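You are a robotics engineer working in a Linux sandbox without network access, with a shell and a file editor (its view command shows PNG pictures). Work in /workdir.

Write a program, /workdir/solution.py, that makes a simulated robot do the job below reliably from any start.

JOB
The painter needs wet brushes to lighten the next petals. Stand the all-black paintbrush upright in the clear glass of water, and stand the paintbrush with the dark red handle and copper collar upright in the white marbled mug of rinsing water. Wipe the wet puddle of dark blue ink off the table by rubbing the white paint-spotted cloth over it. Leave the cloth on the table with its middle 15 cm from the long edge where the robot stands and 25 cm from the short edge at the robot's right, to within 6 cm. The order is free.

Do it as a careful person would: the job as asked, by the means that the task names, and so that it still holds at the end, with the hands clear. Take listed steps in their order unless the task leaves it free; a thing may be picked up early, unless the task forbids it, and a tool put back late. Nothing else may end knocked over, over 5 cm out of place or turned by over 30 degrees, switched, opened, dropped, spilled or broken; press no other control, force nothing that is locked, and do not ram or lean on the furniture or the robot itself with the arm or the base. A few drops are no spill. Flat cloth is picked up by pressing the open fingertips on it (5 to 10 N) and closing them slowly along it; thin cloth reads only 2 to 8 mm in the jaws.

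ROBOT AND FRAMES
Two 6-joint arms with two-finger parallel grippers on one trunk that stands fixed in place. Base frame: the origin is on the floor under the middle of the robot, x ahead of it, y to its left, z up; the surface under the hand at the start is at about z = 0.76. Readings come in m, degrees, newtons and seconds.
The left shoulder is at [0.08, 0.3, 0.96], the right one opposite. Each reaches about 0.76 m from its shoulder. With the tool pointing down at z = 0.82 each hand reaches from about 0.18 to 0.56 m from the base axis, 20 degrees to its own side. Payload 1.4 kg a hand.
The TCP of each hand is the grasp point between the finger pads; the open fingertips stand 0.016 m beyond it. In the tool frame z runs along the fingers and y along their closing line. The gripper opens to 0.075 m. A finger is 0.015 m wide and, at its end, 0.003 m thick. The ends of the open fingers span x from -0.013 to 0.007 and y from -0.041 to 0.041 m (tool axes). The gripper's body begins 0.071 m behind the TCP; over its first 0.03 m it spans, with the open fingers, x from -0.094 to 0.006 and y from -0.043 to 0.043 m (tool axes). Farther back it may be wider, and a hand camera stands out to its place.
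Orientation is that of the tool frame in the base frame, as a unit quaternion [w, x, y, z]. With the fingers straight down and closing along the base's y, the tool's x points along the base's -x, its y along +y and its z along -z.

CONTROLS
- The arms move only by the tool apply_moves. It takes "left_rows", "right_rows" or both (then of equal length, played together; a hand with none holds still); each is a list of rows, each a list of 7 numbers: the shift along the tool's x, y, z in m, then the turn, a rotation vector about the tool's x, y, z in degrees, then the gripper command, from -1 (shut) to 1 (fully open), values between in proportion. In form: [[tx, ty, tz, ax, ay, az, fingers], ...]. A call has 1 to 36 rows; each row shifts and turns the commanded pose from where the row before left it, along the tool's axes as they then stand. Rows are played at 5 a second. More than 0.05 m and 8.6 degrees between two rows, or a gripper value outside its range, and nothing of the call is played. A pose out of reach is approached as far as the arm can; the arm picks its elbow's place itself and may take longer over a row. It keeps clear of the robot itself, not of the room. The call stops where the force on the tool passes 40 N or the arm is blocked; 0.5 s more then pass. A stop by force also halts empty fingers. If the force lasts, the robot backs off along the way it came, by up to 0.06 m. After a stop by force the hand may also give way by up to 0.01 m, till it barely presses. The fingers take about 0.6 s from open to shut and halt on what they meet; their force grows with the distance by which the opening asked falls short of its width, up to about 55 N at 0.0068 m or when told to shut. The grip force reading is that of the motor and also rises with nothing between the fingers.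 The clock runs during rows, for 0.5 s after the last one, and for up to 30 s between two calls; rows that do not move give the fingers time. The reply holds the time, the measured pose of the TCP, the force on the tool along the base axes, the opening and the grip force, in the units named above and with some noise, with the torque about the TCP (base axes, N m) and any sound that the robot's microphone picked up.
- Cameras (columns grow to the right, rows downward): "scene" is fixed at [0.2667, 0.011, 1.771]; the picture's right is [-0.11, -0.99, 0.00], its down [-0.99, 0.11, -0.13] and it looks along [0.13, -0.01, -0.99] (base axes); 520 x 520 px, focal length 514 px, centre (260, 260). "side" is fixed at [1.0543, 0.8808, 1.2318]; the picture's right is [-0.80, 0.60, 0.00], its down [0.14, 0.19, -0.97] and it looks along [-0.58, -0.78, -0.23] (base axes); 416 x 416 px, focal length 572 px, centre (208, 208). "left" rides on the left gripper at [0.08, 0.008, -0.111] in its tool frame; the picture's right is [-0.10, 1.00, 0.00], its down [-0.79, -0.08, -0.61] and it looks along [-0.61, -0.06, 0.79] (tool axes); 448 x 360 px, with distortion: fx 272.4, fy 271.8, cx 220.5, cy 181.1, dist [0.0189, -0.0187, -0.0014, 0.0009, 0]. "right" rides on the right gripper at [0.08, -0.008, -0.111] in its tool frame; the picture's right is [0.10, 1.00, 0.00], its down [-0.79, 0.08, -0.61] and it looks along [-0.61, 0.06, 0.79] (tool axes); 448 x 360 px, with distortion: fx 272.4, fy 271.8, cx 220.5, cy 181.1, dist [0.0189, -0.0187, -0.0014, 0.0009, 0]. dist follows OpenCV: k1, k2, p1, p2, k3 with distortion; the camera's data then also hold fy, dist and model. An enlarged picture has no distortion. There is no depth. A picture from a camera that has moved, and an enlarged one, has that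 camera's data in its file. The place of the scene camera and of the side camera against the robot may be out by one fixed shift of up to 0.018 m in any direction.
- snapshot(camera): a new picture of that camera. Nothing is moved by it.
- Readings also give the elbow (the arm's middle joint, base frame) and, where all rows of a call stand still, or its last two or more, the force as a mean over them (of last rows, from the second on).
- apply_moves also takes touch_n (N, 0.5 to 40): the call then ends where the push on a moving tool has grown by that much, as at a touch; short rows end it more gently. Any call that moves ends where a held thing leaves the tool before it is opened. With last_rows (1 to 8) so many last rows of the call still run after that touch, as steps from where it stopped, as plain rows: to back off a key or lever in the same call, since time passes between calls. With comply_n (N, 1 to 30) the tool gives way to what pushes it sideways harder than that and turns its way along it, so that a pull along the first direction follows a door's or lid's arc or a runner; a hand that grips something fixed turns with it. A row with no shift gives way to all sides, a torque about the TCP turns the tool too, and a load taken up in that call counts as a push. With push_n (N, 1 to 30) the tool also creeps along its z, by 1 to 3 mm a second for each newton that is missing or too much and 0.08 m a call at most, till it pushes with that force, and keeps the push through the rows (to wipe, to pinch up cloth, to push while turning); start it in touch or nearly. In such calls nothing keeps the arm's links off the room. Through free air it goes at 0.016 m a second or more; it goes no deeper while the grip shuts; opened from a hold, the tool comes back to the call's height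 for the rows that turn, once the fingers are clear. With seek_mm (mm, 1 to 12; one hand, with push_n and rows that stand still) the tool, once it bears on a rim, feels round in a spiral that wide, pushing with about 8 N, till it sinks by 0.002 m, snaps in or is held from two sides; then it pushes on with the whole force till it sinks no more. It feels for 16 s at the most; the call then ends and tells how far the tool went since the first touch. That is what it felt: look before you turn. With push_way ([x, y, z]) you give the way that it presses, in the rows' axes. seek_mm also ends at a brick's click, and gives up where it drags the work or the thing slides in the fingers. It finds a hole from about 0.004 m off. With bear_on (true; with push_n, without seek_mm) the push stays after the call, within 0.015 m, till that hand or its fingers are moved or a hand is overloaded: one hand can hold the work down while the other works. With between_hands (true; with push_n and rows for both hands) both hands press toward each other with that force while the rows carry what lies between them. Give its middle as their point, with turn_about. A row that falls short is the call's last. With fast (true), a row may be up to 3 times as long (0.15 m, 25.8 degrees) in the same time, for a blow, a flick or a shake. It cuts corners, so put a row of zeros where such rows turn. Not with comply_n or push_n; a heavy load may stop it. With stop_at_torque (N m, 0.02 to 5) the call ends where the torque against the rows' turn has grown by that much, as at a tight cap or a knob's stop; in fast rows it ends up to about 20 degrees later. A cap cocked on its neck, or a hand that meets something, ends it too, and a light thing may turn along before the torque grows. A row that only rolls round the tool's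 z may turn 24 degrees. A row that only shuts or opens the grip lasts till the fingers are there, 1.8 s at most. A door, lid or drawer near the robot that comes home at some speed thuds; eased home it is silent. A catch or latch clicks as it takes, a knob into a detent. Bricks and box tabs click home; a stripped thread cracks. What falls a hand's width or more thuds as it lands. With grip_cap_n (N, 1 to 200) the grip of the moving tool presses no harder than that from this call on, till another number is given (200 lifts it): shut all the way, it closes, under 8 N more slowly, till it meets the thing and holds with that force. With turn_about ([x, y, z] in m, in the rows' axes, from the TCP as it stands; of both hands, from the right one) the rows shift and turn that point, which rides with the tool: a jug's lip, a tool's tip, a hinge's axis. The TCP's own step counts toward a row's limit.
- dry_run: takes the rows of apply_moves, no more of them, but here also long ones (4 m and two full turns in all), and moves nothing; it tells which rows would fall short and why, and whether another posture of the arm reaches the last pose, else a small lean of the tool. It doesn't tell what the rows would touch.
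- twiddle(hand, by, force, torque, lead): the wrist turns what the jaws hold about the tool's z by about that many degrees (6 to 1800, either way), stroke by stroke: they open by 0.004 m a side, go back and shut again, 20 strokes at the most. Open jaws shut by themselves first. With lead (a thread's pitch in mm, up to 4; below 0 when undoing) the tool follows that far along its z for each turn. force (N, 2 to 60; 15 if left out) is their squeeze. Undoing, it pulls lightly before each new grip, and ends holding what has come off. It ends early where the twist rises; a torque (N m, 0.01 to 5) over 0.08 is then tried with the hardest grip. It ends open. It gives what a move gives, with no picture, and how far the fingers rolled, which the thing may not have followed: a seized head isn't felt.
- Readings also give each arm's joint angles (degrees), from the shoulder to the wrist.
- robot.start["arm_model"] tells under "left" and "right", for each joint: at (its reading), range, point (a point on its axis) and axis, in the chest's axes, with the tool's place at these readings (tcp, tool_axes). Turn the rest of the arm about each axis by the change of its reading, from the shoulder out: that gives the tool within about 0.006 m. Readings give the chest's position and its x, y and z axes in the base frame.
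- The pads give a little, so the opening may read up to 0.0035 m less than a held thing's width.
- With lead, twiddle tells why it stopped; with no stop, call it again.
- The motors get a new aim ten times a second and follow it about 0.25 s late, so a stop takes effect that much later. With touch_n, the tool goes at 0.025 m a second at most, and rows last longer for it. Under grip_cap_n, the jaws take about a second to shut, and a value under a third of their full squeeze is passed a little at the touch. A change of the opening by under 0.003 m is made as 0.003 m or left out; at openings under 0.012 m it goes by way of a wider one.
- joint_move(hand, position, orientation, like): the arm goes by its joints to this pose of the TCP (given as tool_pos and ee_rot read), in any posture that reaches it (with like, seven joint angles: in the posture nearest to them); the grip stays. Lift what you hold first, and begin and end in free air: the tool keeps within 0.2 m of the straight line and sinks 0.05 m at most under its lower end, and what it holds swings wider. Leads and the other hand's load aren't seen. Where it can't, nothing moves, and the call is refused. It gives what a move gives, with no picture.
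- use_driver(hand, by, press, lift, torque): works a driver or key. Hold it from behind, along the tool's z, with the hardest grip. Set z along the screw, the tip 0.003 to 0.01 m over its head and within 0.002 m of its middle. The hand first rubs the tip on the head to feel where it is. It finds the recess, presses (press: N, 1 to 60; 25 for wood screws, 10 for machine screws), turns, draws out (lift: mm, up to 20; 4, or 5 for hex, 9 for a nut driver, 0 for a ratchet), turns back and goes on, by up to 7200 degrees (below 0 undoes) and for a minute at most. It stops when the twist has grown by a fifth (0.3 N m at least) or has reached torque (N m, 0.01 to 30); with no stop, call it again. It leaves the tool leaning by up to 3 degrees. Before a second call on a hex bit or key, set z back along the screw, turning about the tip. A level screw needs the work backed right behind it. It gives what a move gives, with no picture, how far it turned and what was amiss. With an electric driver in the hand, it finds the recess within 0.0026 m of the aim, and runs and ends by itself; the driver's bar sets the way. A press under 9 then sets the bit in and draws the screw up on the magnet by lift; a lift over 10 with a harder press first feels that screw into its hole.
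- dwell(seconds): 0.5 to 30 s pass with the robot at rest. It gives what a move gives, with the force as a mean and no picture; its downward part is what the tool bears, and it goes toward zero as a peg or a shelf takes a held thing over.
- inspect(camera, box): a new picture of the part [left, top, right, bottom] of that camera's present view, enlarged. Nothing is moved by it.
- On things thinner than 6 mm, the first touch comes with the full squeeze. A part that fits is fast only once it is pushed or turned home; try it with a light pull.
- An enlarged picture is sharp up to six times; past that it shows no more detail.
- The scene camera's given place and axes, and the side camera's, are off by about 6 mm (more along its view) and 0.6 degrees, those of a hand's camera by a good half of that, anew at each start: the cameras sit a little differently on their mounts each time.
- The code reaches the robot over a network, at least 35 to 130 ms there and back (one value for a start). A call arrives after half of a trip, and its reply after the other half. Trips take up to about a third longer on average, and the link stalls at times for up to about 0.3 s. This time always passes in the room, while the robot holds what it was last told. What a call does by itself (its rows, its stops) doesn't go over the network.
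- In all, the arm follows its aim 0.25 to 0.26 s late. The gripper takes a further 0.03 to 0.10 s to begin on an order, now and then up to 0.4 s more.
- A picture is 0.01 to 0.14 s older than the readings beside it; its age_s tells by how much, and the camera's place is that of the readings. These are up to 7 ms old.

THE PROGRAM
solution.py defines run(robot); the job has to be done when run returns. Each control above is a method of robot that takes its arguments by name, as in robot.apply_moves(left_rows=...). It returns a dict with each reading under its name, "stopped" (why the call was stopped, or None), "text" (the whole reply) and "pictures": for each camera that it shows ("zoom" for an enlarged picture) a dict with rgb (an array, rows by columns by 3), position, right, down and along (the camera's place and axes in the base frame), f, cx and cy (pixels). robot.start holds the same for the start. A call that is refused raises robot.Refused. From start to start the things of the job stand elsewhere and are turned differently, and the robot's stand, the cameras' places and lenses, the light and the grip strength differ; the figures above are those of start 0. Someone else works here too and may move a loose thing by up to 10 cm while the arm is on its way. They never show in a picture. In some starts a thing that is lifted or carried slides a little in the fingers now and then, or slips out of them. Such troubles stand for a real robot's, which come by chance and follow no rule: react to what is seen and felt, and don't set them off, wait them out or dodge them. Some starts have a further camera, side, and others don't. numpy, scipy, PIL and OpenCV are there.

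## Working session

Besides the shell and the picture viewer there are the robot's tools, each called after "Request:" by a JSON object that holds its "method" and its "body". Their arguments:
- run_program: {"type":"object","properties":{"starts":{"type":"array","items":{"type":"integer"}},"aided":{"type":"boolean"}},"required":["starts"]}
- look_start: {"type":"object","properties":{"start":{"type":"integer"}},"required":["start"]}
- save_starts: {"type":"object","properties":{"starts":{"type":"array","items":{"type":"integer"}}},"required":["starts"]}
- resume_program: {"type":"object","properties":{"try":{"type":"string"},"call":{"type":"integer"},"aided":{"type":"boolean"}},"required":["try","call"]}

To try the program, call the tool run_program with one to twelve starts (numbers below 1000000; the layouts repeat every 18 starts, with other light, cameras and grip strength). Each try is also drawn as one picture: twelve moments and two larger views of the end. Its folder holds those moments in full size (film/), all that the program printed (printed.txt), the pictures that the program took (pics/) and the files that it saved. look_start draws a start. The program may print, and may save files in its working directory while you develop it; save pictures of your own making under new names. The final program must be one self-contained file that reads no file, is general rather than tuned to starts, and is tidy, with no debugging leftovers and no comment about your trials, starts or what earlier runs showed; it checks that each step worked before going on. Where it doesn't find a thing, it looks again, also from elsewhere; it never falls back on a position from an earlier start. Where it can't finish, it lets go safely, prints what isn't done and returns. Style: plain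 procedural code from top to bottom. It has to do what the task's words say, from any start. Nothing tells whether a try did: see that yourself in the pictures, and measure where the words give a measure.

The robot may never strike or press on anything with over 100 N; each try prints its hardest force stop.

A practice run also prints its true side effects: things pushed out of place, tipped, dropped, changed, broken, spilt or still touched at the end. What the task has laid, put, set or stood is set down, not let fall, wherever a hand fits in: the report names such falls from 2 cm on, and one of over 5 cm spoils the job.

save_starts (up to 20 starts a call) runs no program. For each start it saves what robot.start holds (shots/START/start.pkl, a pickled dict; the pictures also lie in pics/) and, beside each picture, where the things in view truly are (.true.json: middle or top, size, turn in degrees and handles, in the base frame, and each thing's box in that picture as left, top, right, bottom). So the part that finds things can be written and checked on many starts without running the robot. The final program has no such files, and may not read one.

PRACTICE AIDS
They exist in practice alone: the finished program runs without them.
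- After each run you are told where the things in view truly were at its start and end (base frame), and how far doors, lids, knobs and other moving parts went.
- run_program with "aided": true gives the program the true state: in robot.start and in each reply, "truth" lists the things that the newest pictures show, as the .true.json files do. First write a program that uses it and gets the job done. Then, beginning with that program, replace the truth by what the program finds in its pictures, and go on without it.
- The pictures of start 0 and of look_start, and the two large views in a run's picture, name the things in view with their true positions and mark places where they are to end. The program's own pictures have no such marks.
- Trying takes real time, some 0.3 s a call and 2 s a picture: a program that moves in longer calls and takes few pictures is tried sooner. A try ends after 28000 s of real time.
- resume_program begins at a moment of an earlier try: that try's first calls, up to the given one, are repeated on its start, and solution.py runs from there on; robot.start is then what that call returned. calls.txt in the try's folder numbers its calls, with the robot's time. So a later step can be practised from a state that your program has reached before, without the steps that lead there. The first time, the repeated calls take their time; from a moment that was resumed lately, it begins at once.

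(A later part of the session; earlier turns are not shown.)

View /workdir/tmp/m0.png

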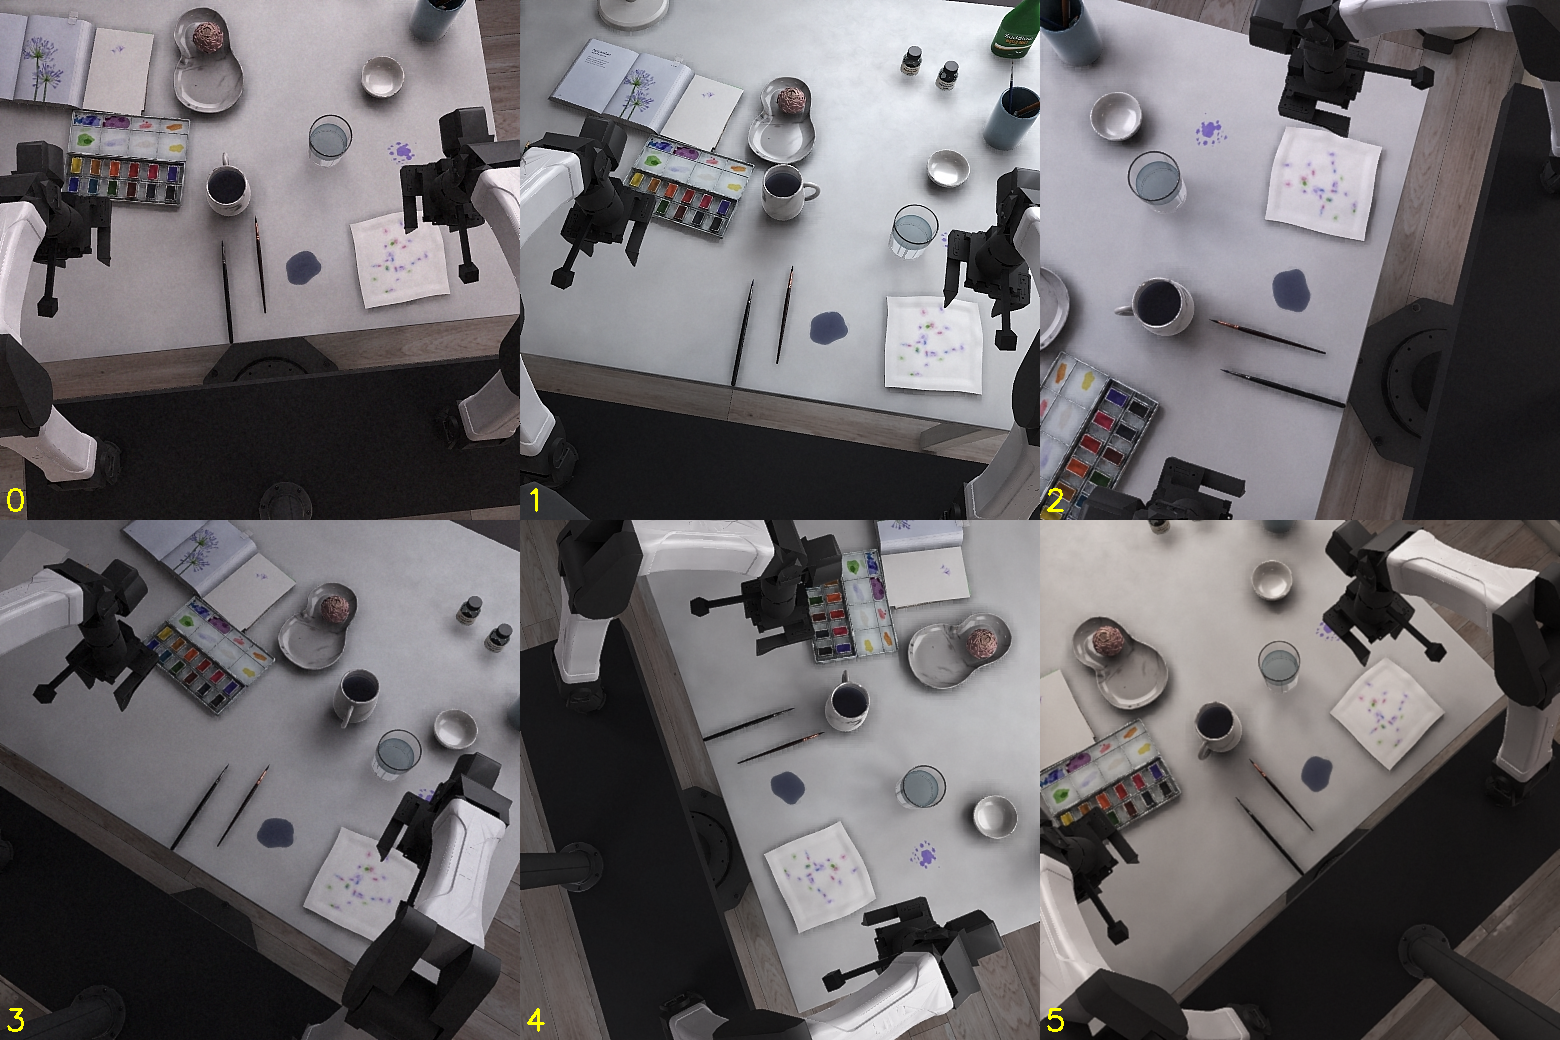

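View /workdir/tmp/m1.png

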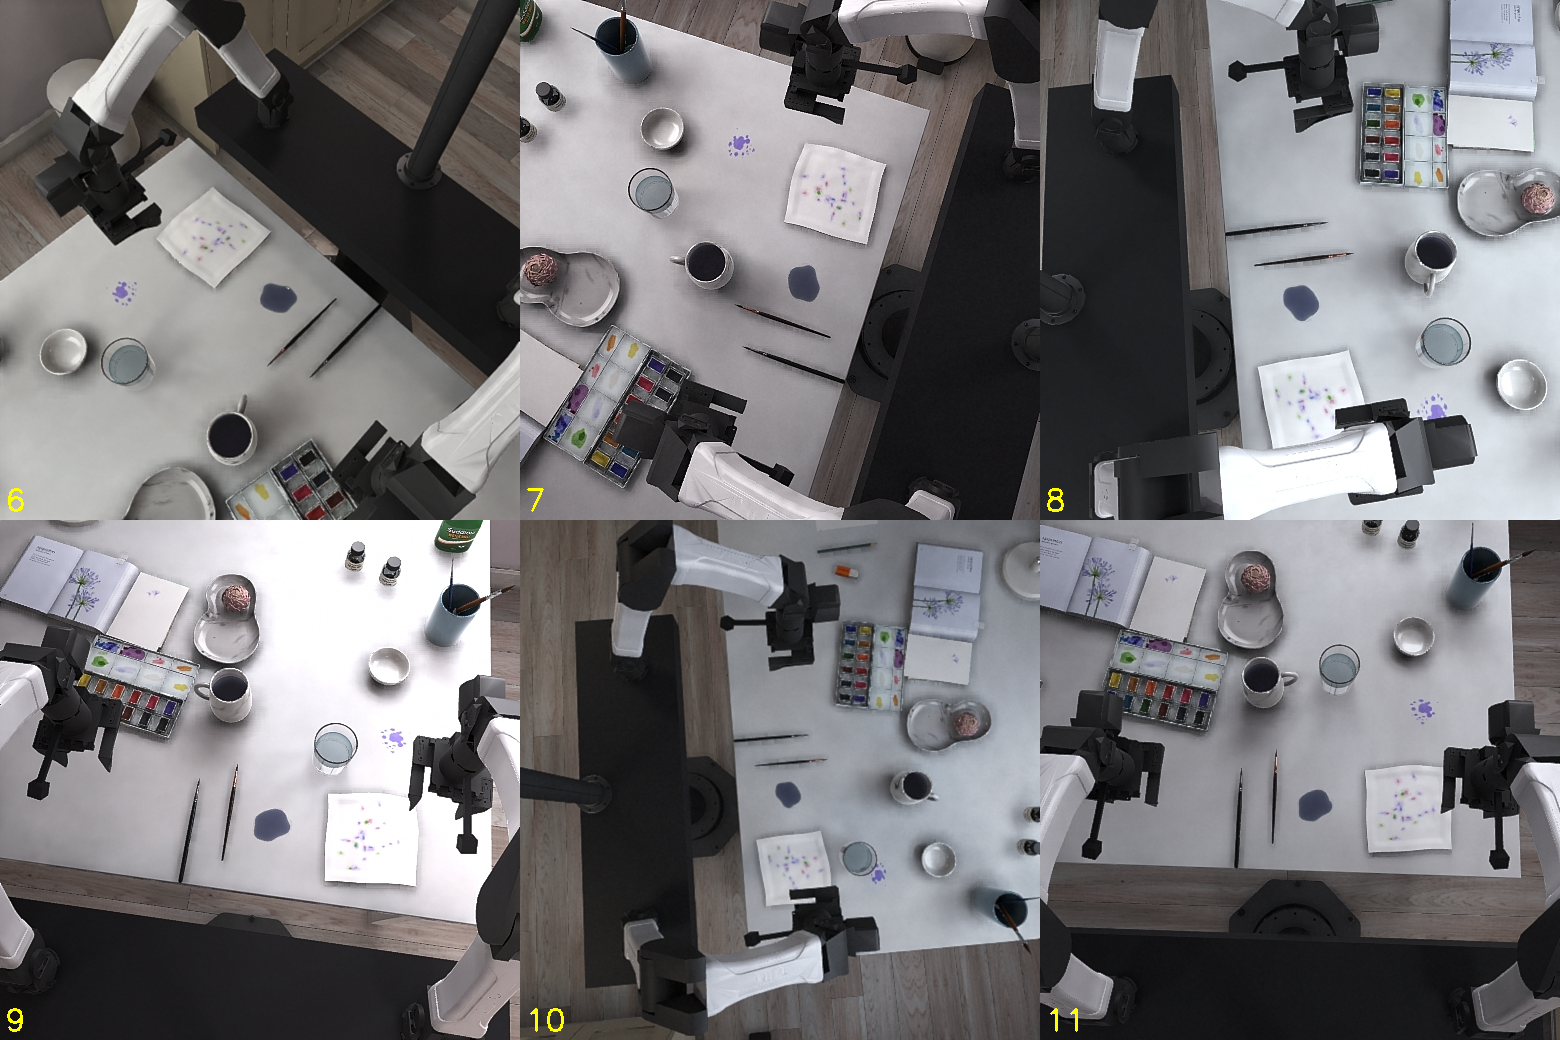

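View /workdir/tmp/m2.png

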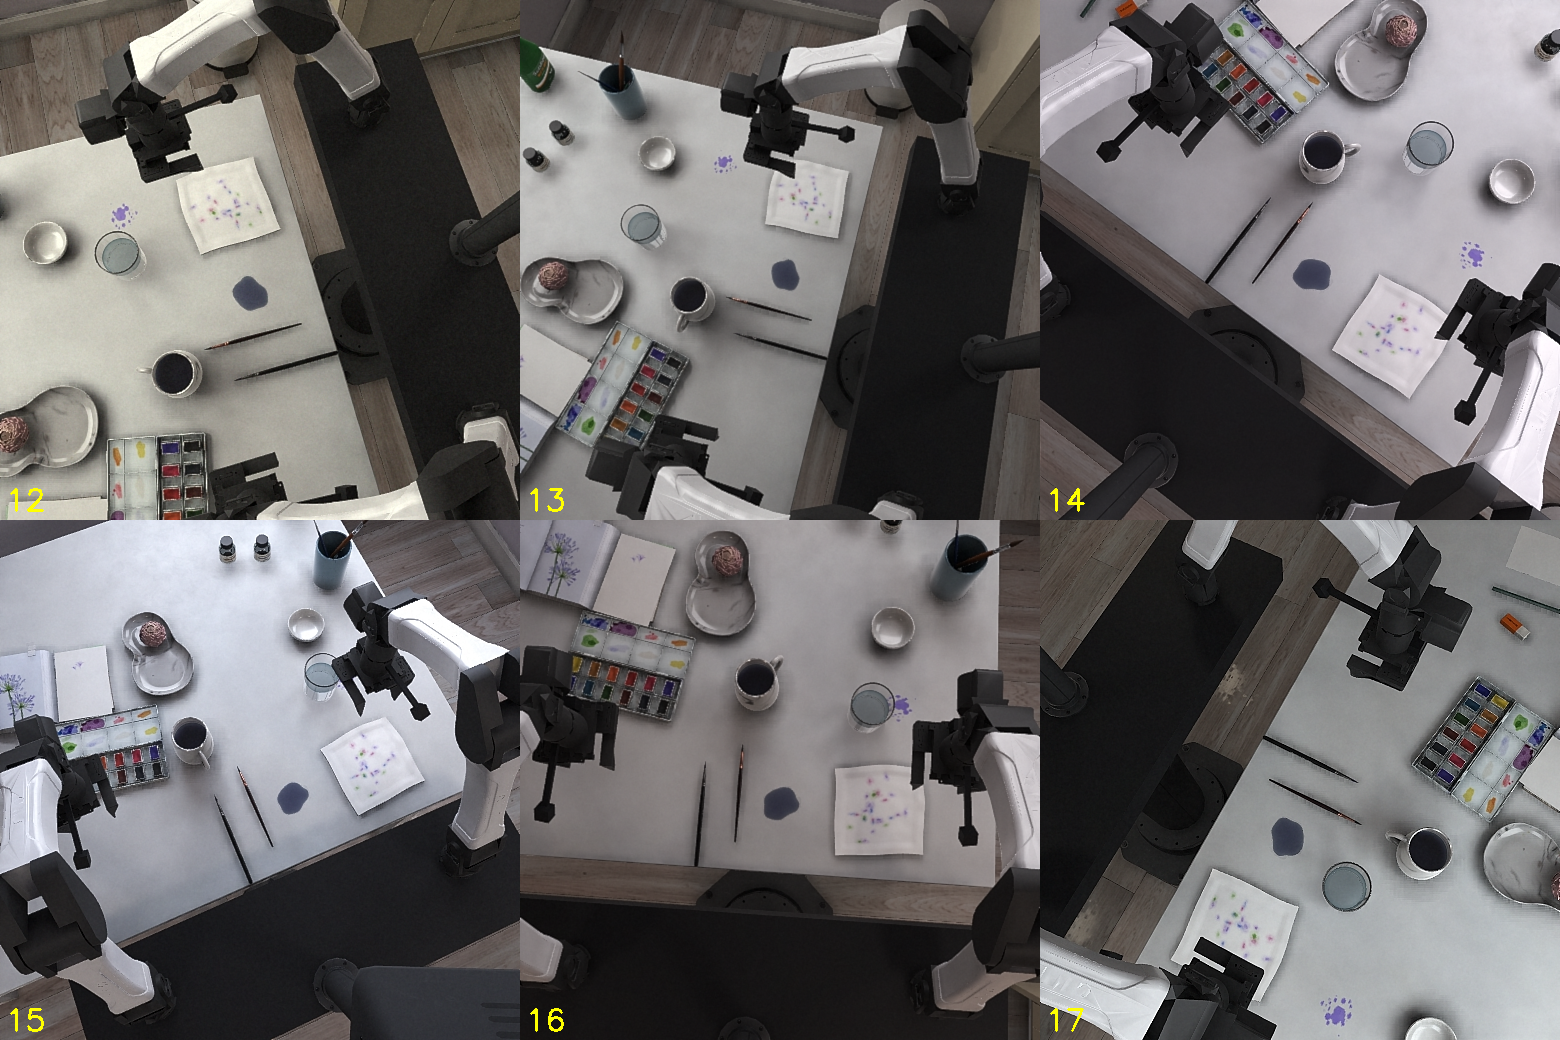

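```bash
cd /workdir; cat > tools_truth.py <<'E'
import pickle,json,sys,glob,numpy as np
def truth(i):
    T={}
    for f in sorted(glob.glob(f'shots/{i}/pics/*.true.json')):
        for t in json.load(open(f))['things']:
            T.setdefault(t['name'],t)
    return T
if __name__=='__main__':
  for i in range(18):
    T=truth(i)
    s=pickle.load(open(f'shots/{i}/start.pkl','rb'))
    print(i,list(s['pictures']), s['pictures']['scene']['position'], s['pictures']['scene']['f'], s['left_tool_pos'])
    for n,t in T.items():
        if 'pan' in n: continue
        print('    ',n,t.get('centre',t.get('top')),t.get('size'),t.get('yaw'),t.get('tilt'), t.get('corners',''))
E
python3 tools_truth.py
```

```text
0 ['scene', 'right', 'left', 'side'] [0.2667 0.011  1.771 ] 513.5 [0.399, 0.3009, 0.8853]
     black round brush [0.326, 0.07, 0.764] [0.009, 0.009, 0.188] -90.0 90 
     water glass [0.592, -0.152, 0.806] [0.08, 0.078, 0.092] -117.0 0 
     dark red round brush [0.371, 0.0, 0.764] [0.008, 0.008, 0.177] -90.0 89 
     marbled mug [0.533, 0.047, 0.807] [0.116, 0.084, 0.095] -2.0 0 
     blotting cloth [0.363, -0.272, 0.763] None None None [[0.45, -0.349, 0.766], [0.438, -0.183, 0.763], [0.271, -0.193, 0.763], [0.284, -0.36, 0.763]]
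     white table [0.725, 0.25, 0.76] [1.46, 0.95] -90.0 None 
     folding palette [0.574, 0.253, 0.766] [0.238, 0.088, 0.012] -101.0 0 
1 ['scene', 'right', 'left', 'side'] [ 0.0815 -0.0601  1.726 ] 541.5 [0.3941, 0.3, 0.8884]
     black round brush [0.326, 0.07, 0.764] [0.009, 0.009, 0.188] -90.0 90 
     water glass [0.552, -0.212, 0.806] [0.08, 0.078, 0.092] -65.0 0 
     dark red round brush [0.371, 0.0, 0.764] [0.008, 0.008, 0.177] -90.0 89 
     marbled mug [0.604, 0.023, 0.807] [0.116, 0.084, 0.095] -80.0 0 
     blotting cloth [0.363, -0.272, 0.763] None None None [[0.45, -0.349, 0.766], [0.438, -0.183, 0.763], [0.271, -0.193, 0.763], [0.284, -0.36, 0.763]]
     white table [0.725, 0.25, 0.76] [1.46, 0.95] -90.0 None 
     folding palette [0.574, 0.253, 0.766] [0.238, 0.088, 0.012] -101.0 0 
2 ['scene', 'right', 'left', 'side'] [0.3646 0.1193 1.7553] 620.1 [0.3981, 0.3035, 0.8858]
     black round brush [0.376, 0.12, 0.764] [0.009, 0.009, 0.188] -90.0 90 
     water glass [0.66, -0.13, 0.806] [0.08, 0.078, 0.092] 169.0 0 
     dark red round brush [0.421, 0.05, 0.764] [0.008, 0.008, 0.177] -90.0 89 
     marbled mug [0.604, 0.06, 0.807] [0.116, 0.084, 0.095] 23.0 0 
     blotting cloth [0.413, -0.222, 0.763] None None None [[0.5, -0.299, 0.766], [0.488, -0.133, 0.763], [0.321, -0.143, 0.763], [0.334, -0.31, 0.763]]
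     brush tuft [0.476, 0.12, 0.764] None None None 
     folding palette [0.624, 0.303, 0.766] [0.238, 0.088, 0.012] -101.0 0 
3 ['scene', 'right', 'left', 'side'] [ 0.1809 -0.1518  1.7257] 510.3 [0.3976, 0.3028, 0.8851]
     black round brush [0.326, 0.07, 0.764] [0.009, 0.009, 0.188] -90.0 90 
     water glass [0.596, -0.202, 0.806] [0.08, 0.078, 0.092] 173.0 0 
     dark red round brush [0.371, 0.0, 0.764] [0.008, 0.008, 0.177] -90.0 89 
     marbled mug [0.654, -0.082, 0.807] [0.116, 0.084, 0.095] -172.0 0 
     blotting cloth [0.363, -0.272, 0.763] None None None [[0.45, -0.349, 0.766], [0.438, -0.183, 0.763], [0.271, -0.193, 0.763], [0.284, -0.36, 0.763]]
     white table [0.725, 0.25, 0.76] [1.46, 0.95] -90.0 None 
     folding palette [0.574, 0.253, 0.766] [0.238, 0.088, 0.012] -101.0 0 
4 ['scene', 'right', 'left', 'side'] [ 0.3178 -0.1013  1.7341] 480.0 [0.3982, 0.2995, 0.8852]
     black round brush [0.326, 0.17, 0.764] [0.009, 0.009, 0.188] -90.0 90 
     water glass [0.597, -0.078, 0.806] [0.08, 0.078, 0.092] 112.0 0 
     dark red round brush [0.371, 0.1, 0.764] [0.008, 0.008, 0.177] -90.0 89 
     marbled mug [0.531, 0.137, 0.807] [0.116, 0.084, 0.095] 73.0 0 
     blotting cloth [0.363, -0.172, 0.763] None None None [[0.45, -0.249, 0.766], [0.438, -0.083, 0.763], [0.271, -0.093, 0.763], [0.284, -0.26, 0.763]]
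     white table [0.725, 0.35, 0.76] [1.46, 0.95] -90.0 None 
     brush tuft [0.426, 0.17, 0.764] None None None 
     folding palette [0.574, 0.353, 0.766] [0.238, 0.088, 0.012] -101.0 0 
5 ['scene', 'right', 'left', 'side'] [0.2109 0.0546 1.7533] 500.3 [0.3925, 0.3029, 0.8908]
     black round brush [0.276, 0.07, 0.764] [0.009, 0.009, 0.188] -90.0 90 
     water glass [0.51, -0.159, 0.806] [0.08, 0.078, 0.092] -172.0 0 
     dark red round brush [0.321, 0.0, 0.764] [0.008, 0.008, 0.177] -90.0 89 
     marbled mug [0.493, 0.022, 0.807] [0.116, 0.084, 0.095] 112.0 0 
     blotting cloth [0.313, -0.272, 0.763] None None None [[0.4, -0.349, 0.766], [0.388, -0.183, 0.763], [0.221, -0.193, 0.763], [0.234, -0.36, 0.763]]
     white table [0.675, 0.25, 0.76] [1.46, 0.95] -90.0 None 
     folding palette [0.524, 0.253, 0.766] [0.238, 0.088, 0.012] -101.0 0 
6 ['scene', 'right', 'left', 'side'] [0.575  0.2001 1.7216] 510.3 [0.3984, 0.3024, 0.8853]
     black round brush [0.276, 0.12, 0.764] [0.009, 0.009, 0.188] -90.0 90 
     water glass [0.603, -0.114, 0.806] [0.08, 0.078, 0.092] -146.0 0 
     dark red round brush [0.321, 0.05, 0.764] [0.008, 0.008, 0.177] -90.0 89 
     marbled mug [0.543, 0.094, 0.807] [0.116, 0.084, 0.095] -152.0 0 
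     blotting cloth [0.313, -0.222, 0.763] None None None [[0.4, -0.299, 0.766], [0.388, -0.133, 0.763], [0.221, -0.143, 0.763], [0.234, -0.31, 0.763]]
     folding palette [0.524, 0.303, 0.766] [0.238, 0.088, 0.012] -101.0 0 
7 ['scene', 'right', 'left', 'side'] [0.3683 0.1314 1.7589] 515.3 [0.3966, 0.3004, 0.8851]
     black round brush [0.326, 0.17, 0.764] [0.009, 0.009, 0.188] -90.0 90 
     water glass [0.681, -0.044, 0.806] [0.08, 0.078, 0.092] 174.0 0 
     dark red round brush [0.371, 0.1, 0.764] [0.008, 0.008, 0.177] -90.0 89 
     marbled mug [0.554, 0.052, 0.807] [0.116, 0.084, 0.095] 10.0 0 
     blotting cloth [0.363, -0.172, 0.763] None None None [[0.45, -0.249, 0.766], [0.438, -0.083, 0.763], [0.271, -0.093, 0.763], [0.284, -0.26, 0.763]]
     white table [0.725, 0.35, 0.76] [1.46, 0.95] -90.0 None 
     brush tuft [0.426, 0.17, 0.764] None None None 
     folding palette [0.574, 0.353, 0.766] [0.238, 0.088, 0.012] -101.0 0 
8 ['scene', 'right', 'left', 'side'] [ 0.3444 -0.2653  1.7258] 518.9 [0.3942, 0.3007, 0.8885]
     black round brush [0.326, 0.12, 0.764] [0.009, 0.009, 0.188] -90.0 90 
     water glass [0.594, -0.149, 0.806] [0.08, 0.078, 0.092] -28.0 0 
     dark red round brush [0.371, 0.05, 0.764] [0.008, 0.008, 0.177] -90.0 89 
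     marbled mug [0.602, -0.007, 0.807] [0.116, 0.084, 0.095] -104.0 0 
     blotting cloth [0.363, -0.222, 0.763] None None None [[0.45, -0.299, 0.766], [0.438, -0.133, 0.763], [0.271, -0.143, 0.763], [0.284, -0.31, 0.763]]
     white table [0.725, 0.3, 0.76] [1.46, 0.95] -90.0 None 
     folding palette [0.574, 0.303, 0.766] [0.238, 0.088, 0.012] -101.0 0 
     brush tuft [0.426, 0.12, 0.764] None None None 
9 ['scene', 'right', 'left', 'side'] [ 0.1474 -0.0387  1.7042] 501.1 [0.3972, 0.2994, 0.885]
     black round brush [0.326, 0.12, 0.764] [0.009, 0.009, 0.188] -90.0 90 
     water glass [0.51, -0.13, 0.806] [0.08, 0.078, 0.092] -175.0 0 
     dark red round brush [0.371, 0.05, 0.764] [0.008, 0.008, 0.177] -90.0 89 
     marbled mug [0.597, 0.097, 0.807] [0.116, 0.084, 0.095] 88.0 0 
     blotting cloth [0.363, -0.222, 0.763] None None None [[0.45, -0.299, 0.766], [0.438, -0.133, 0.763], [0.271, -0.143, 0.763], [0.284, -0.31, 0.763]]
     white table [0.725, 0.3, 0.76] [1.46, 0.95] -90.0 None 
     folding palette [0.574, 0.303, 0.766] [0.238, 0.088, 0.012] -101.0 0 
     brush tuft [0.426, 0.12, 0.764] None None None 
10 ['scene', 'right', 'left', 'side'] [ 0.3771 -0.107   1.7709] 383.9 [0.3975, 0.3003, 0.8859]
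     black round brush [0.376, 0.12, 0.764] [0.009, 0.009, 0.188] -90.0 90 
     water glass [0.565, -0.204, 0.806] [0.08, 0.078, 0.092] -152.0 0 
     dark red round brush [0.421, 0.05, 0.764] [0.008, 0.008, 0.177] -90.0 89 
     marbled mug [0.73, -0.052, 0.807] [0.116, 0.084, 0.095] -33.0 0 
     blotting cloth [0.413, -0.222, 0.763] None None None [[0.5, -0.299, 0.766], [0.488, -0.133, 0.763], [0.321, -0.143, 0.763], [0.334, -0.31, 0.763]]
     white table [0.775, 0.3, 0.76] [1.46, 0.95] -90.0 None 
     brush tuft [0.476, 0.12, 0.764] None None None 
     folding palette [0.624, 0.303, 0.766] [0.238, 0.088, 0.012] -101.0 0 
11 ['scene', 'right', 'left', 'side'] [ 0.3085 -0.0044  1.7398] 482.3 [0.3971, 0.297, 0.8856]
     black round brush [0.376, 0.12, 0.764] [0.009, 0.009, 0.188] -90.0 90 
     water glass [0.681, -0.07, 0.806] [0.08, 0.078, 0.092] -84.0 0 
     dark red round brush [0.421, 0.05, 0.764] [0.008, 0.008, 0.177] -90.0 89 
     marbled mug [0.653, 0.066, 0.807] [0.116, 0.084, 0.095] -79.0 0 
     blotting cloth [0.413, -0.222, 0.763] None None None [[0.5, -0.299, 0.766], [0.488, -0.133, 0.763], [0.321, -0.143, 0.763], [0.334, -0.31, 0.763]]
     white table [0.775, 0.3, 0.76] [1.46, 0.95] -90.0 None 
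     brush tuft [0.476, 0.12, 0.764] None None None 
     folding palette [0.624, 0.303, 0.766] [0.238, 0.088, 0.012] -101.0 0 
12 ['scene', 'right', 'left', 'side'] [0.3919 0.1469 1.7606] 512.2 [0.3976, 0.3023, 0.8844]
     black round brush [0.326, 0.12, 0.764] [0.009, 0.009, 0.188] -90.0 90 
     water glass [0.58, -0.154, 0.806] [0.08, 0.078, 0.092] -123.0 0 
     dark red round brush [0.371, 0.05, 0.764] [0.008, 0.008, 0.177] -90.0 89 
     marbled mug [0.542, 0.077, 0.807] [0.116, 0.084, 0.095] -21.0 0 
     blotting cloth [0.363, -0.222, 0.763] None None None [[0.45, -0.299, 0.766], [0.438, -0.133, 0.763], [0.271, -0.143, 0.763], [0.284, -0.31, 0.763]]
     folding palette [0.574, 0.303, 0.766] [0.238, 0.088, 0.012] -101.0 0 
     brush tuft [0.426, 0.12, 0.764] None None None 
13 ['scene', 'right', 'left', 'side'] [0.2987 0.1513 1.7636] 465.0 [0.3966, 0.3025, 0.8852]
     black round brush [0.326, 0.07, 0.764] [0.009, 0.009, 0.188] -90.0 90 
     water glass [0.678, -0.09, 0.806] [0.08, 0.078, 0.092] -148.0 0 
     dark red round brush [0.371, 0.0, 0.764] [0.008, 0.008, 0.177] -90.0 89 
     marbled mug [0.531, 0.046, 0.807] [0.116, 0.084, 0.095] 86.0 0 
     blotting cloth [0.363, -0.272, 0.763] None None None [[0.45, -0.349, 0.766], [0.438, -0.183, 0.763], [0.271, -0.193, 0.763], [0.284, -0.36, 0.763]]
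     white table [0.725, 0.25, 0.76] [1.46, 0.95] -90.0 None 
     folding palette [0.574, 0.253, 0.766] [0.238, 0.088, 0.012] -101.0 0 
14 ['scene', 'right', 'left', 'side'] [ 0.2887 -0.0505  1.7542] 517.8 [0.3977, 0.2972, 0.8852]
     black round brush [0.326, 0.12, 0.764] [0.009, 0.009, 0.188] -90.0 90 
     water glass [0.668, -0.065, 0.806] [0.08, 0.078, 0.092] -85.0 0 
     dark red round brush [0.371, 0.05, 0.764] [0.008, 0.008, 0.177] -90.0 89 
     marbled mug [0.555, 0.07, 0.807] [0.116, 0.084, 0.095] -39.0 0 
     blotting cloth [0.363, -0.222, 0.763] None None None [[0.45, -0.299, 0.766], [0.438, -0.133, 0.763], [0.271, -0.143, 0.763], [0.284, -0.31, 0.763]]
     white table [0.725, 0.3, 0.76] [1.46, 0.95] -90.0 None 
     folding palette [0.574, 0.303, 0.766] [0.238, 0.088, 0.012] -101.0 0 
     brush tuft [0.426, 0.12, 0.764] None None None 
15 ['scene', 'right', 'left', 'side'] [0.1011 0.0847 1.785 ] 490.6 [0.3952, 0.299, 0.887]
     black round brush [0.276, 0.07, 0.764] [0.009, 0.009, 0.188] -90.0 90 
     water glass [0.523, -0.243, 0.806] [0.08, 0.078, 0.092] 90.0 0 
     dark red round brush [0.321, 0.0, 0.764] [0.008, 0.008, 0.177] -90.0 89 
     marbled mug [0.483, 0.067, 0.807] [0.116, 0.084, 0.095] -173.0 0 
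     blotting cloth [0.313, -0.272, 0.763] None None None [[0.4, -0.349, 0.766], [0.388, -0.183, 0.763], [0.221, -0.193, 0.763], [0.234, -0.36, 0.763]]
     white table [0.675, 0.25, 0.76] [1.46, 0.95] -90.0 None 
     folding palette [0.524, 0.253, 0.766] [0.238, 0.088, 0.012] -101.0 0 
16 ['scene', 'right', 'left', 'side'] [ 0.2735 -0.0286  1.7573] 512.4 [0.3956, 0.2995, 0.8859]
     black round brush [0.326, 0.12, 0.764] [0.009, 0.009, 0.188] -90.0 90 
     water glass [0.548, -0.187, 0.806] [0.08, 0.078, 0.092] 134.0 0 
     dark red round brush [0.371, 0.05, 0.764] [0.008, 0.008, 0.177] -90.0 89 
     marbled mug [0.592, 0.019, 0.807] [0.116, 0.084, 0.095] -40.0 0 
     blotting cloth [0.363, -0.222, 0.763] None None None [[0.45, -0.299, 0.766], [0.438, -0.133, 0.763], [0.271, -0.143, 0.763], [0.284, -0.31, 0.763]]
     white table [0.725, 0.3, 0.76] [1.46, 0.95] -90.0 None 
     folding palette [0.574, 0.303, 0.766] [0.238, 0.088, 0.012] -101.0 0 
     brush tuft [0.426, 0.12, 0.764] None None None 
17 ['scene', 'right', 'left', 'side'] [ 0.5025 -0.1754  1.6949] 513.4 [0.3966, 0.3, 0.8862]
     black round brush [0.376, 0.12, 0.764] [0.009, 0.009, 0.188] -90.0 90 
     water glass [0.544, -0.072, 0.806] [0.08, 0.078, 0.092] 112.0 0 
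     dark red round brush [0.421, 0.05, 0.764] [0.008, 0.008, 0.177] -90.0 89 
     marbled mug [0.623, 0.042, 0.807] [0.116, 0.084, 0.095] 179.0 0 
     blotting cloth [0.413, -0.222, 0.763] None None None [[0.5, -0.299, 0.766], [0.488, -0.133, 0.763], [0.321, -0.143, 0.763], [0.334, -0.31, 0.763]]
     white table [0.775, 0.3, 0.76] [1.46, 0.95] -90.0 None 
     brush tuft [0.476, 0.12, 0.764] None None None 
     folding palette [0.624, 0.303, 0.766] [0.238, 0.088, 0.012] -101.0 0 
```

```bash
cd /workdir; cat > solution.py <<'E'
import numpy as np, pickle, time
from scipy.spatial.transform import Rotation as Rot

def show(tag, r):
    print('==', tag, {k:(v if k not in('pictures','text','arm_model','truth') else (list(v) if k=='pictures' else '')) for k,v in r.items()})
    print(r['text'][:300])

def proj(p, P):
    d=np.asarray(P)-p['position']
    return np.array([p['cx']+p['f']*(d@p['right'])/(d@p['along']), p['cy']+p['f']*(d@p['down'])/(d@p['along'])])

def run(robot):
    s=robot.start
    print([a for a in dir(robot) if not a.startswith('_')])
    T={t['name']:t for t in s['truth']} if isinstance(s['truth'],list) else s['truth']
    print(type(s['truth']))
    sc=s['pictures']['scene']
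    for n,h in (('marbled mug',44),('water glass',44),('dark red round brush',90),('blotting cloth',90)):
        c=proj(sc,T[n]['centre'])
        r=robot.inspect(camera='scene',box=[int(c[0]-h),int(c[1]-h),int(c[0]+h),int(c[1]+h)])
        show('inspect',r)
        print({k:(v if k!='rgb' else v.shape) for k,v in r['pictures']['zoom'].items()})
    r=robot.inspect(camera='right',box=[100,60,340,300]); 
    print({k:(v if k!='rgb' else v.shape) for k,v in r['pictures']['zoom'].items()})
    r=robot.snapshot(camera='scene'); show('snap',r)
    r=robot.dry_run(right_rows=[[0,0,-0.1,0,0,0,1],[-0.5,0,0,0,0,0,1]]); print(r)
    for k in range(3):
        r=robot.apply_moves(right_rows=[[0,0,0,0,0,0,1]]); show('still',r)
    r=robot.apply_moves(right_rows=[[0,0,-0.025,0,0,0,1]]*4); show('up',r)
    r=robot.apply_moves(right_rows=[[0,0,0,0,0,0,1]]*2); show('still',r)
    r=robot.apply_moves(right_rows=[[0,0,0.025,0,0,0,1]]*4); show('down',r)
    r=robot.apply_moves(right_rows=[[0,0,0,0,0,0,-1]]*4); show('shut',r)
    r=robot.apply_moves(right_rows=[[0,0,0,0,0,0,0]]*4); show('half',r)
    r=robot.joint_move(hand='left',position=[0.35,0.35,1.0],orientation=[0,0,1,0]); show('jm',r)
    r=robot.dwell(seconds=0.5); show('dwell',r)
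    r=robot.apply_moves(left_rows=[[0,0,0,0,0,0,1]]*2); show('still',r)
E
```

```text
(no output)
```

Request:
{"method": "run_program", "body": {"starts": [0], "aided": true}}

```text
start 0: the program ran to its end; ended at 13 s after 18 calls; force stops 0; side effects: none; picture: runs/002_start0/film.png
truly, at the start (base frame, m): black round brush middle [0.326, 0.07, 0.764], turned -90.0 degrees; water glass middle [0.592, -0.152, 0.806], turned -117.0 degrees; dark red round brush middle [0.371, 0.0, 0.764], turned -90.0 degrees; marbled mug middle [0.533, 0.047, 0.807], turned -2.0 degrees; blotting cloth middle [0.363, -0.272, 0.763], its own corners [[0.271, -0.193, 0.763], [0.284, -0.36, 0.763], [0.45, -0.349, 0.766], [0.438, -0.183, 0.763]], 100% lying open; white table top [0.725, 0.25, 0.76], turned -90.0 degrees; sap green paint pan middle [0.558, 0.276, 0.766], turned -101.0 degrees; burnt sienna paint pan middle [0.551, 0.238, 0.766], turned -101.0 degrees; turquoise paint pan middle [0.566, 0.314, 0.766], turned -101.0 degrees; blue grey paint pan middle [0.544, 0.2, 0.766], turned -101.0 degrees; ultramarine paint pan middle [0.573, 0.351, 0.766], turned -101.0 degrees; folding palette middle [0.574, 0.253, 0.766], turned -101.0 degrees; lamp black paint pan middle [0.537, 0.162, 0.766], turned -101.0 degrees; orange paint pan middle [0.597, 0.269, 0.766], turned -101.0 degrees; scarlet paint pan middle [0.59, 0.231, 0.766], turned -101.0 degrees; yellow ochre paint pan middle [0.604, 0.306, 0.766], turned -101.0 degrees
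truly, at the end (base frame, m): black round brush middle [0.326, 0.07, 0.764], turned -90.0 degrees; water glass middle [0.592, -0.152, 0.806], turned -117.0 degrees; dark red round brush middle [0.371, 0.0, 0.764], turned -90.0 degrees; marbled mug middle [0.533, 0.047, 0.807], turned -2.0 degrees; blotting cloth middle [0.363, -0.272, 0.763], its own corners [[0.271, -0.193, 0.763], [0.284, -0.36, 0.763], [0.45, -0.349, 0.766], [0.438, -0.183, 0.763]], 100% lying open; white table top [0.725, 0.25, 0.76], turned -90.0 degrees; turquoise paint pan middle [0.566, 0.314, 0.766], turned -101.0 degrees; sap green paint pan middle [0.558, 0.276, 0.766], turned -101.0 degrees; ultramarine paint pan middle [0.573, 0.351, 0.766], turned -101.0 degrees; burnt sienna paint pan middle [0.551, 0.238, 0.766], turned -101.0 degrees; blue grey paint pan middle [0.544, 0.2, 0.766], turned -101.0 degrees; folding palette middle [0.574, 0.253, 0.766], turned -101.0 degrees; china mixing dish middle [0.725, -0.28, 0.773], turned -90.0 degrees; yellow ochre paint pan middle [0.604, 0.306, 0.766], turned -101.0 degrees; orange paint pan middle [0.597, 0.269, 0.766], turned -101.0 degrees; lemon yellow paint pan middle [0.611, 0.344, 0.766], turned -101.0 degrees

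== dwell {'stopped': None, 'text': '', 'clock': 11.6, 'left_tool_pos': [0.3488, 0.3503, 1.0005], 'left_ee_rot': [0.0, -0.001, 1.0, 0.004], 'left_ft_force': [-2.0, -0.2, -2.4], 'left_mean force': [-1.98, -0.25, -1.3], 'left_ft_torque': [0.05, -0.01, 0.04], 'left_grip_width': 0.075, 'left_finger_force': 0.1, 'left_joint angles': [-8.4, 14.3, 0.0, 83.8, 81.8, 90.4, -8.3], 'left_elbow': [0.144, 0.312, 1.2161], 'right_tool_pos': [0.3965, -0.2997, 0.8862], 'right_ee_rot': [0.004, -0.005, 1.0, -0.002], 'right_ft_force': [-0.3, 0.4, 0.7], 'right_mean force': [-0.42, 0.31, 0.94], 'right_ft_torque': [-0.02, 0.01, -0.01], 'right_grip_width': 0.0379, 'right_finger_force': 0.0, 'right_joint angles': [0.2, 26.1, 0.0, 93.8, 59.6, 90.3, -0.3], 'right_elbow': [0.196, -0.2989, 1.1969], 'chest position': [0.0, 0.0001, 0.9599], 'chest axes': [[1.0, 0.0, 0.0], [0.0, 1.0, 0.0], [0.0, 0.0, 1.0]], 'truth': '', 'pictures': []}
clock: 11.6
left_tool_pos: [0.3488, 0.3503, 1.0005]
left_ee_rot: [0.0, -0.001, 1.0, 0.004]
left_ft_force: [-2.0, -0.2, -2.4]
left_mean force: [-1.98, -0.25, -1.3]
left_ft_torque: [0.05, -0.01, 0.04]
left_grip_width: 0.075
left_finger_force: 0.1
left_joint angles: [-8.4, 14.3, 0.0, 83.8, 81.8, 90.4, 
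== still {'stopped': None, 'text': '', 'clock': 12.5, 'left_tool_pos': [0.3488, 0.3503, 1.0005], 'left_ee_rot': [0.0, -0.001, 1.0, 0.004], 'left_ft_force': [-2.2, 0.0, -0.6], 'left_mean force': [-2.23, -0.52, -1.17], 'left_ft_torque': [0.08, -0.01, 0.02], 'left_grip_width': 0.075, 'left_finger_force': 0.1, 'left_joint angles': [-8.4, 14.3, 0.0, 83.8, 81.8, 90.4, -8.3], 'left_elbow': [0.144, 0.312, 1.2161], 'right_tool_pos': [0.3965, -0.2997, 0.8862], 'right_ee_rot': [0.004, -0.005, 1.0, -0.002], 'right_ft_force': [-0.4, 0.2, 0.8], 'right_mean force': [-0.87, -0.05, 0.92], 'right_ft_torque': [0.0, 0.0, -0.01], 'right_grip_width': 0.0379, 'right_finger_force': 0.0, 'right_joint angles': [0.2, 26.1, 0.0, 93.8, 59.6, 90.3, -0.3], 'right_elbow': [0.196, -0.2989, 1.1969], "left joints allow a turn about the tool's z of": [110.0, -130.0], 'chest position': [0.0, 0.0001, 0.9599], 'chest axes': [[1.0, 0.0, 0.0], [0.0, 1.0, 0.0], [0.0, 0.0, 1.0]], 'truth': '', 'pictures': []}
clock: 12.5
left_tool_pos: [0.3488, 0.3503, 1.0005]
left_ee_rot: [0.0, -0.001, 1.0, 0.004]
left_ft_force: [-2.2, 0.0, -0.6]
left_mean force: [-2.23, -0.52, -1.17]
left_ft_torque: [0.08, -0.01, 0.02]
left_grip_width: 0.075
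left_finger_force: 0.1
left_joint angles: [-8.4, 14.3, 0.0, 83.8, 81.8, 90.4,
```

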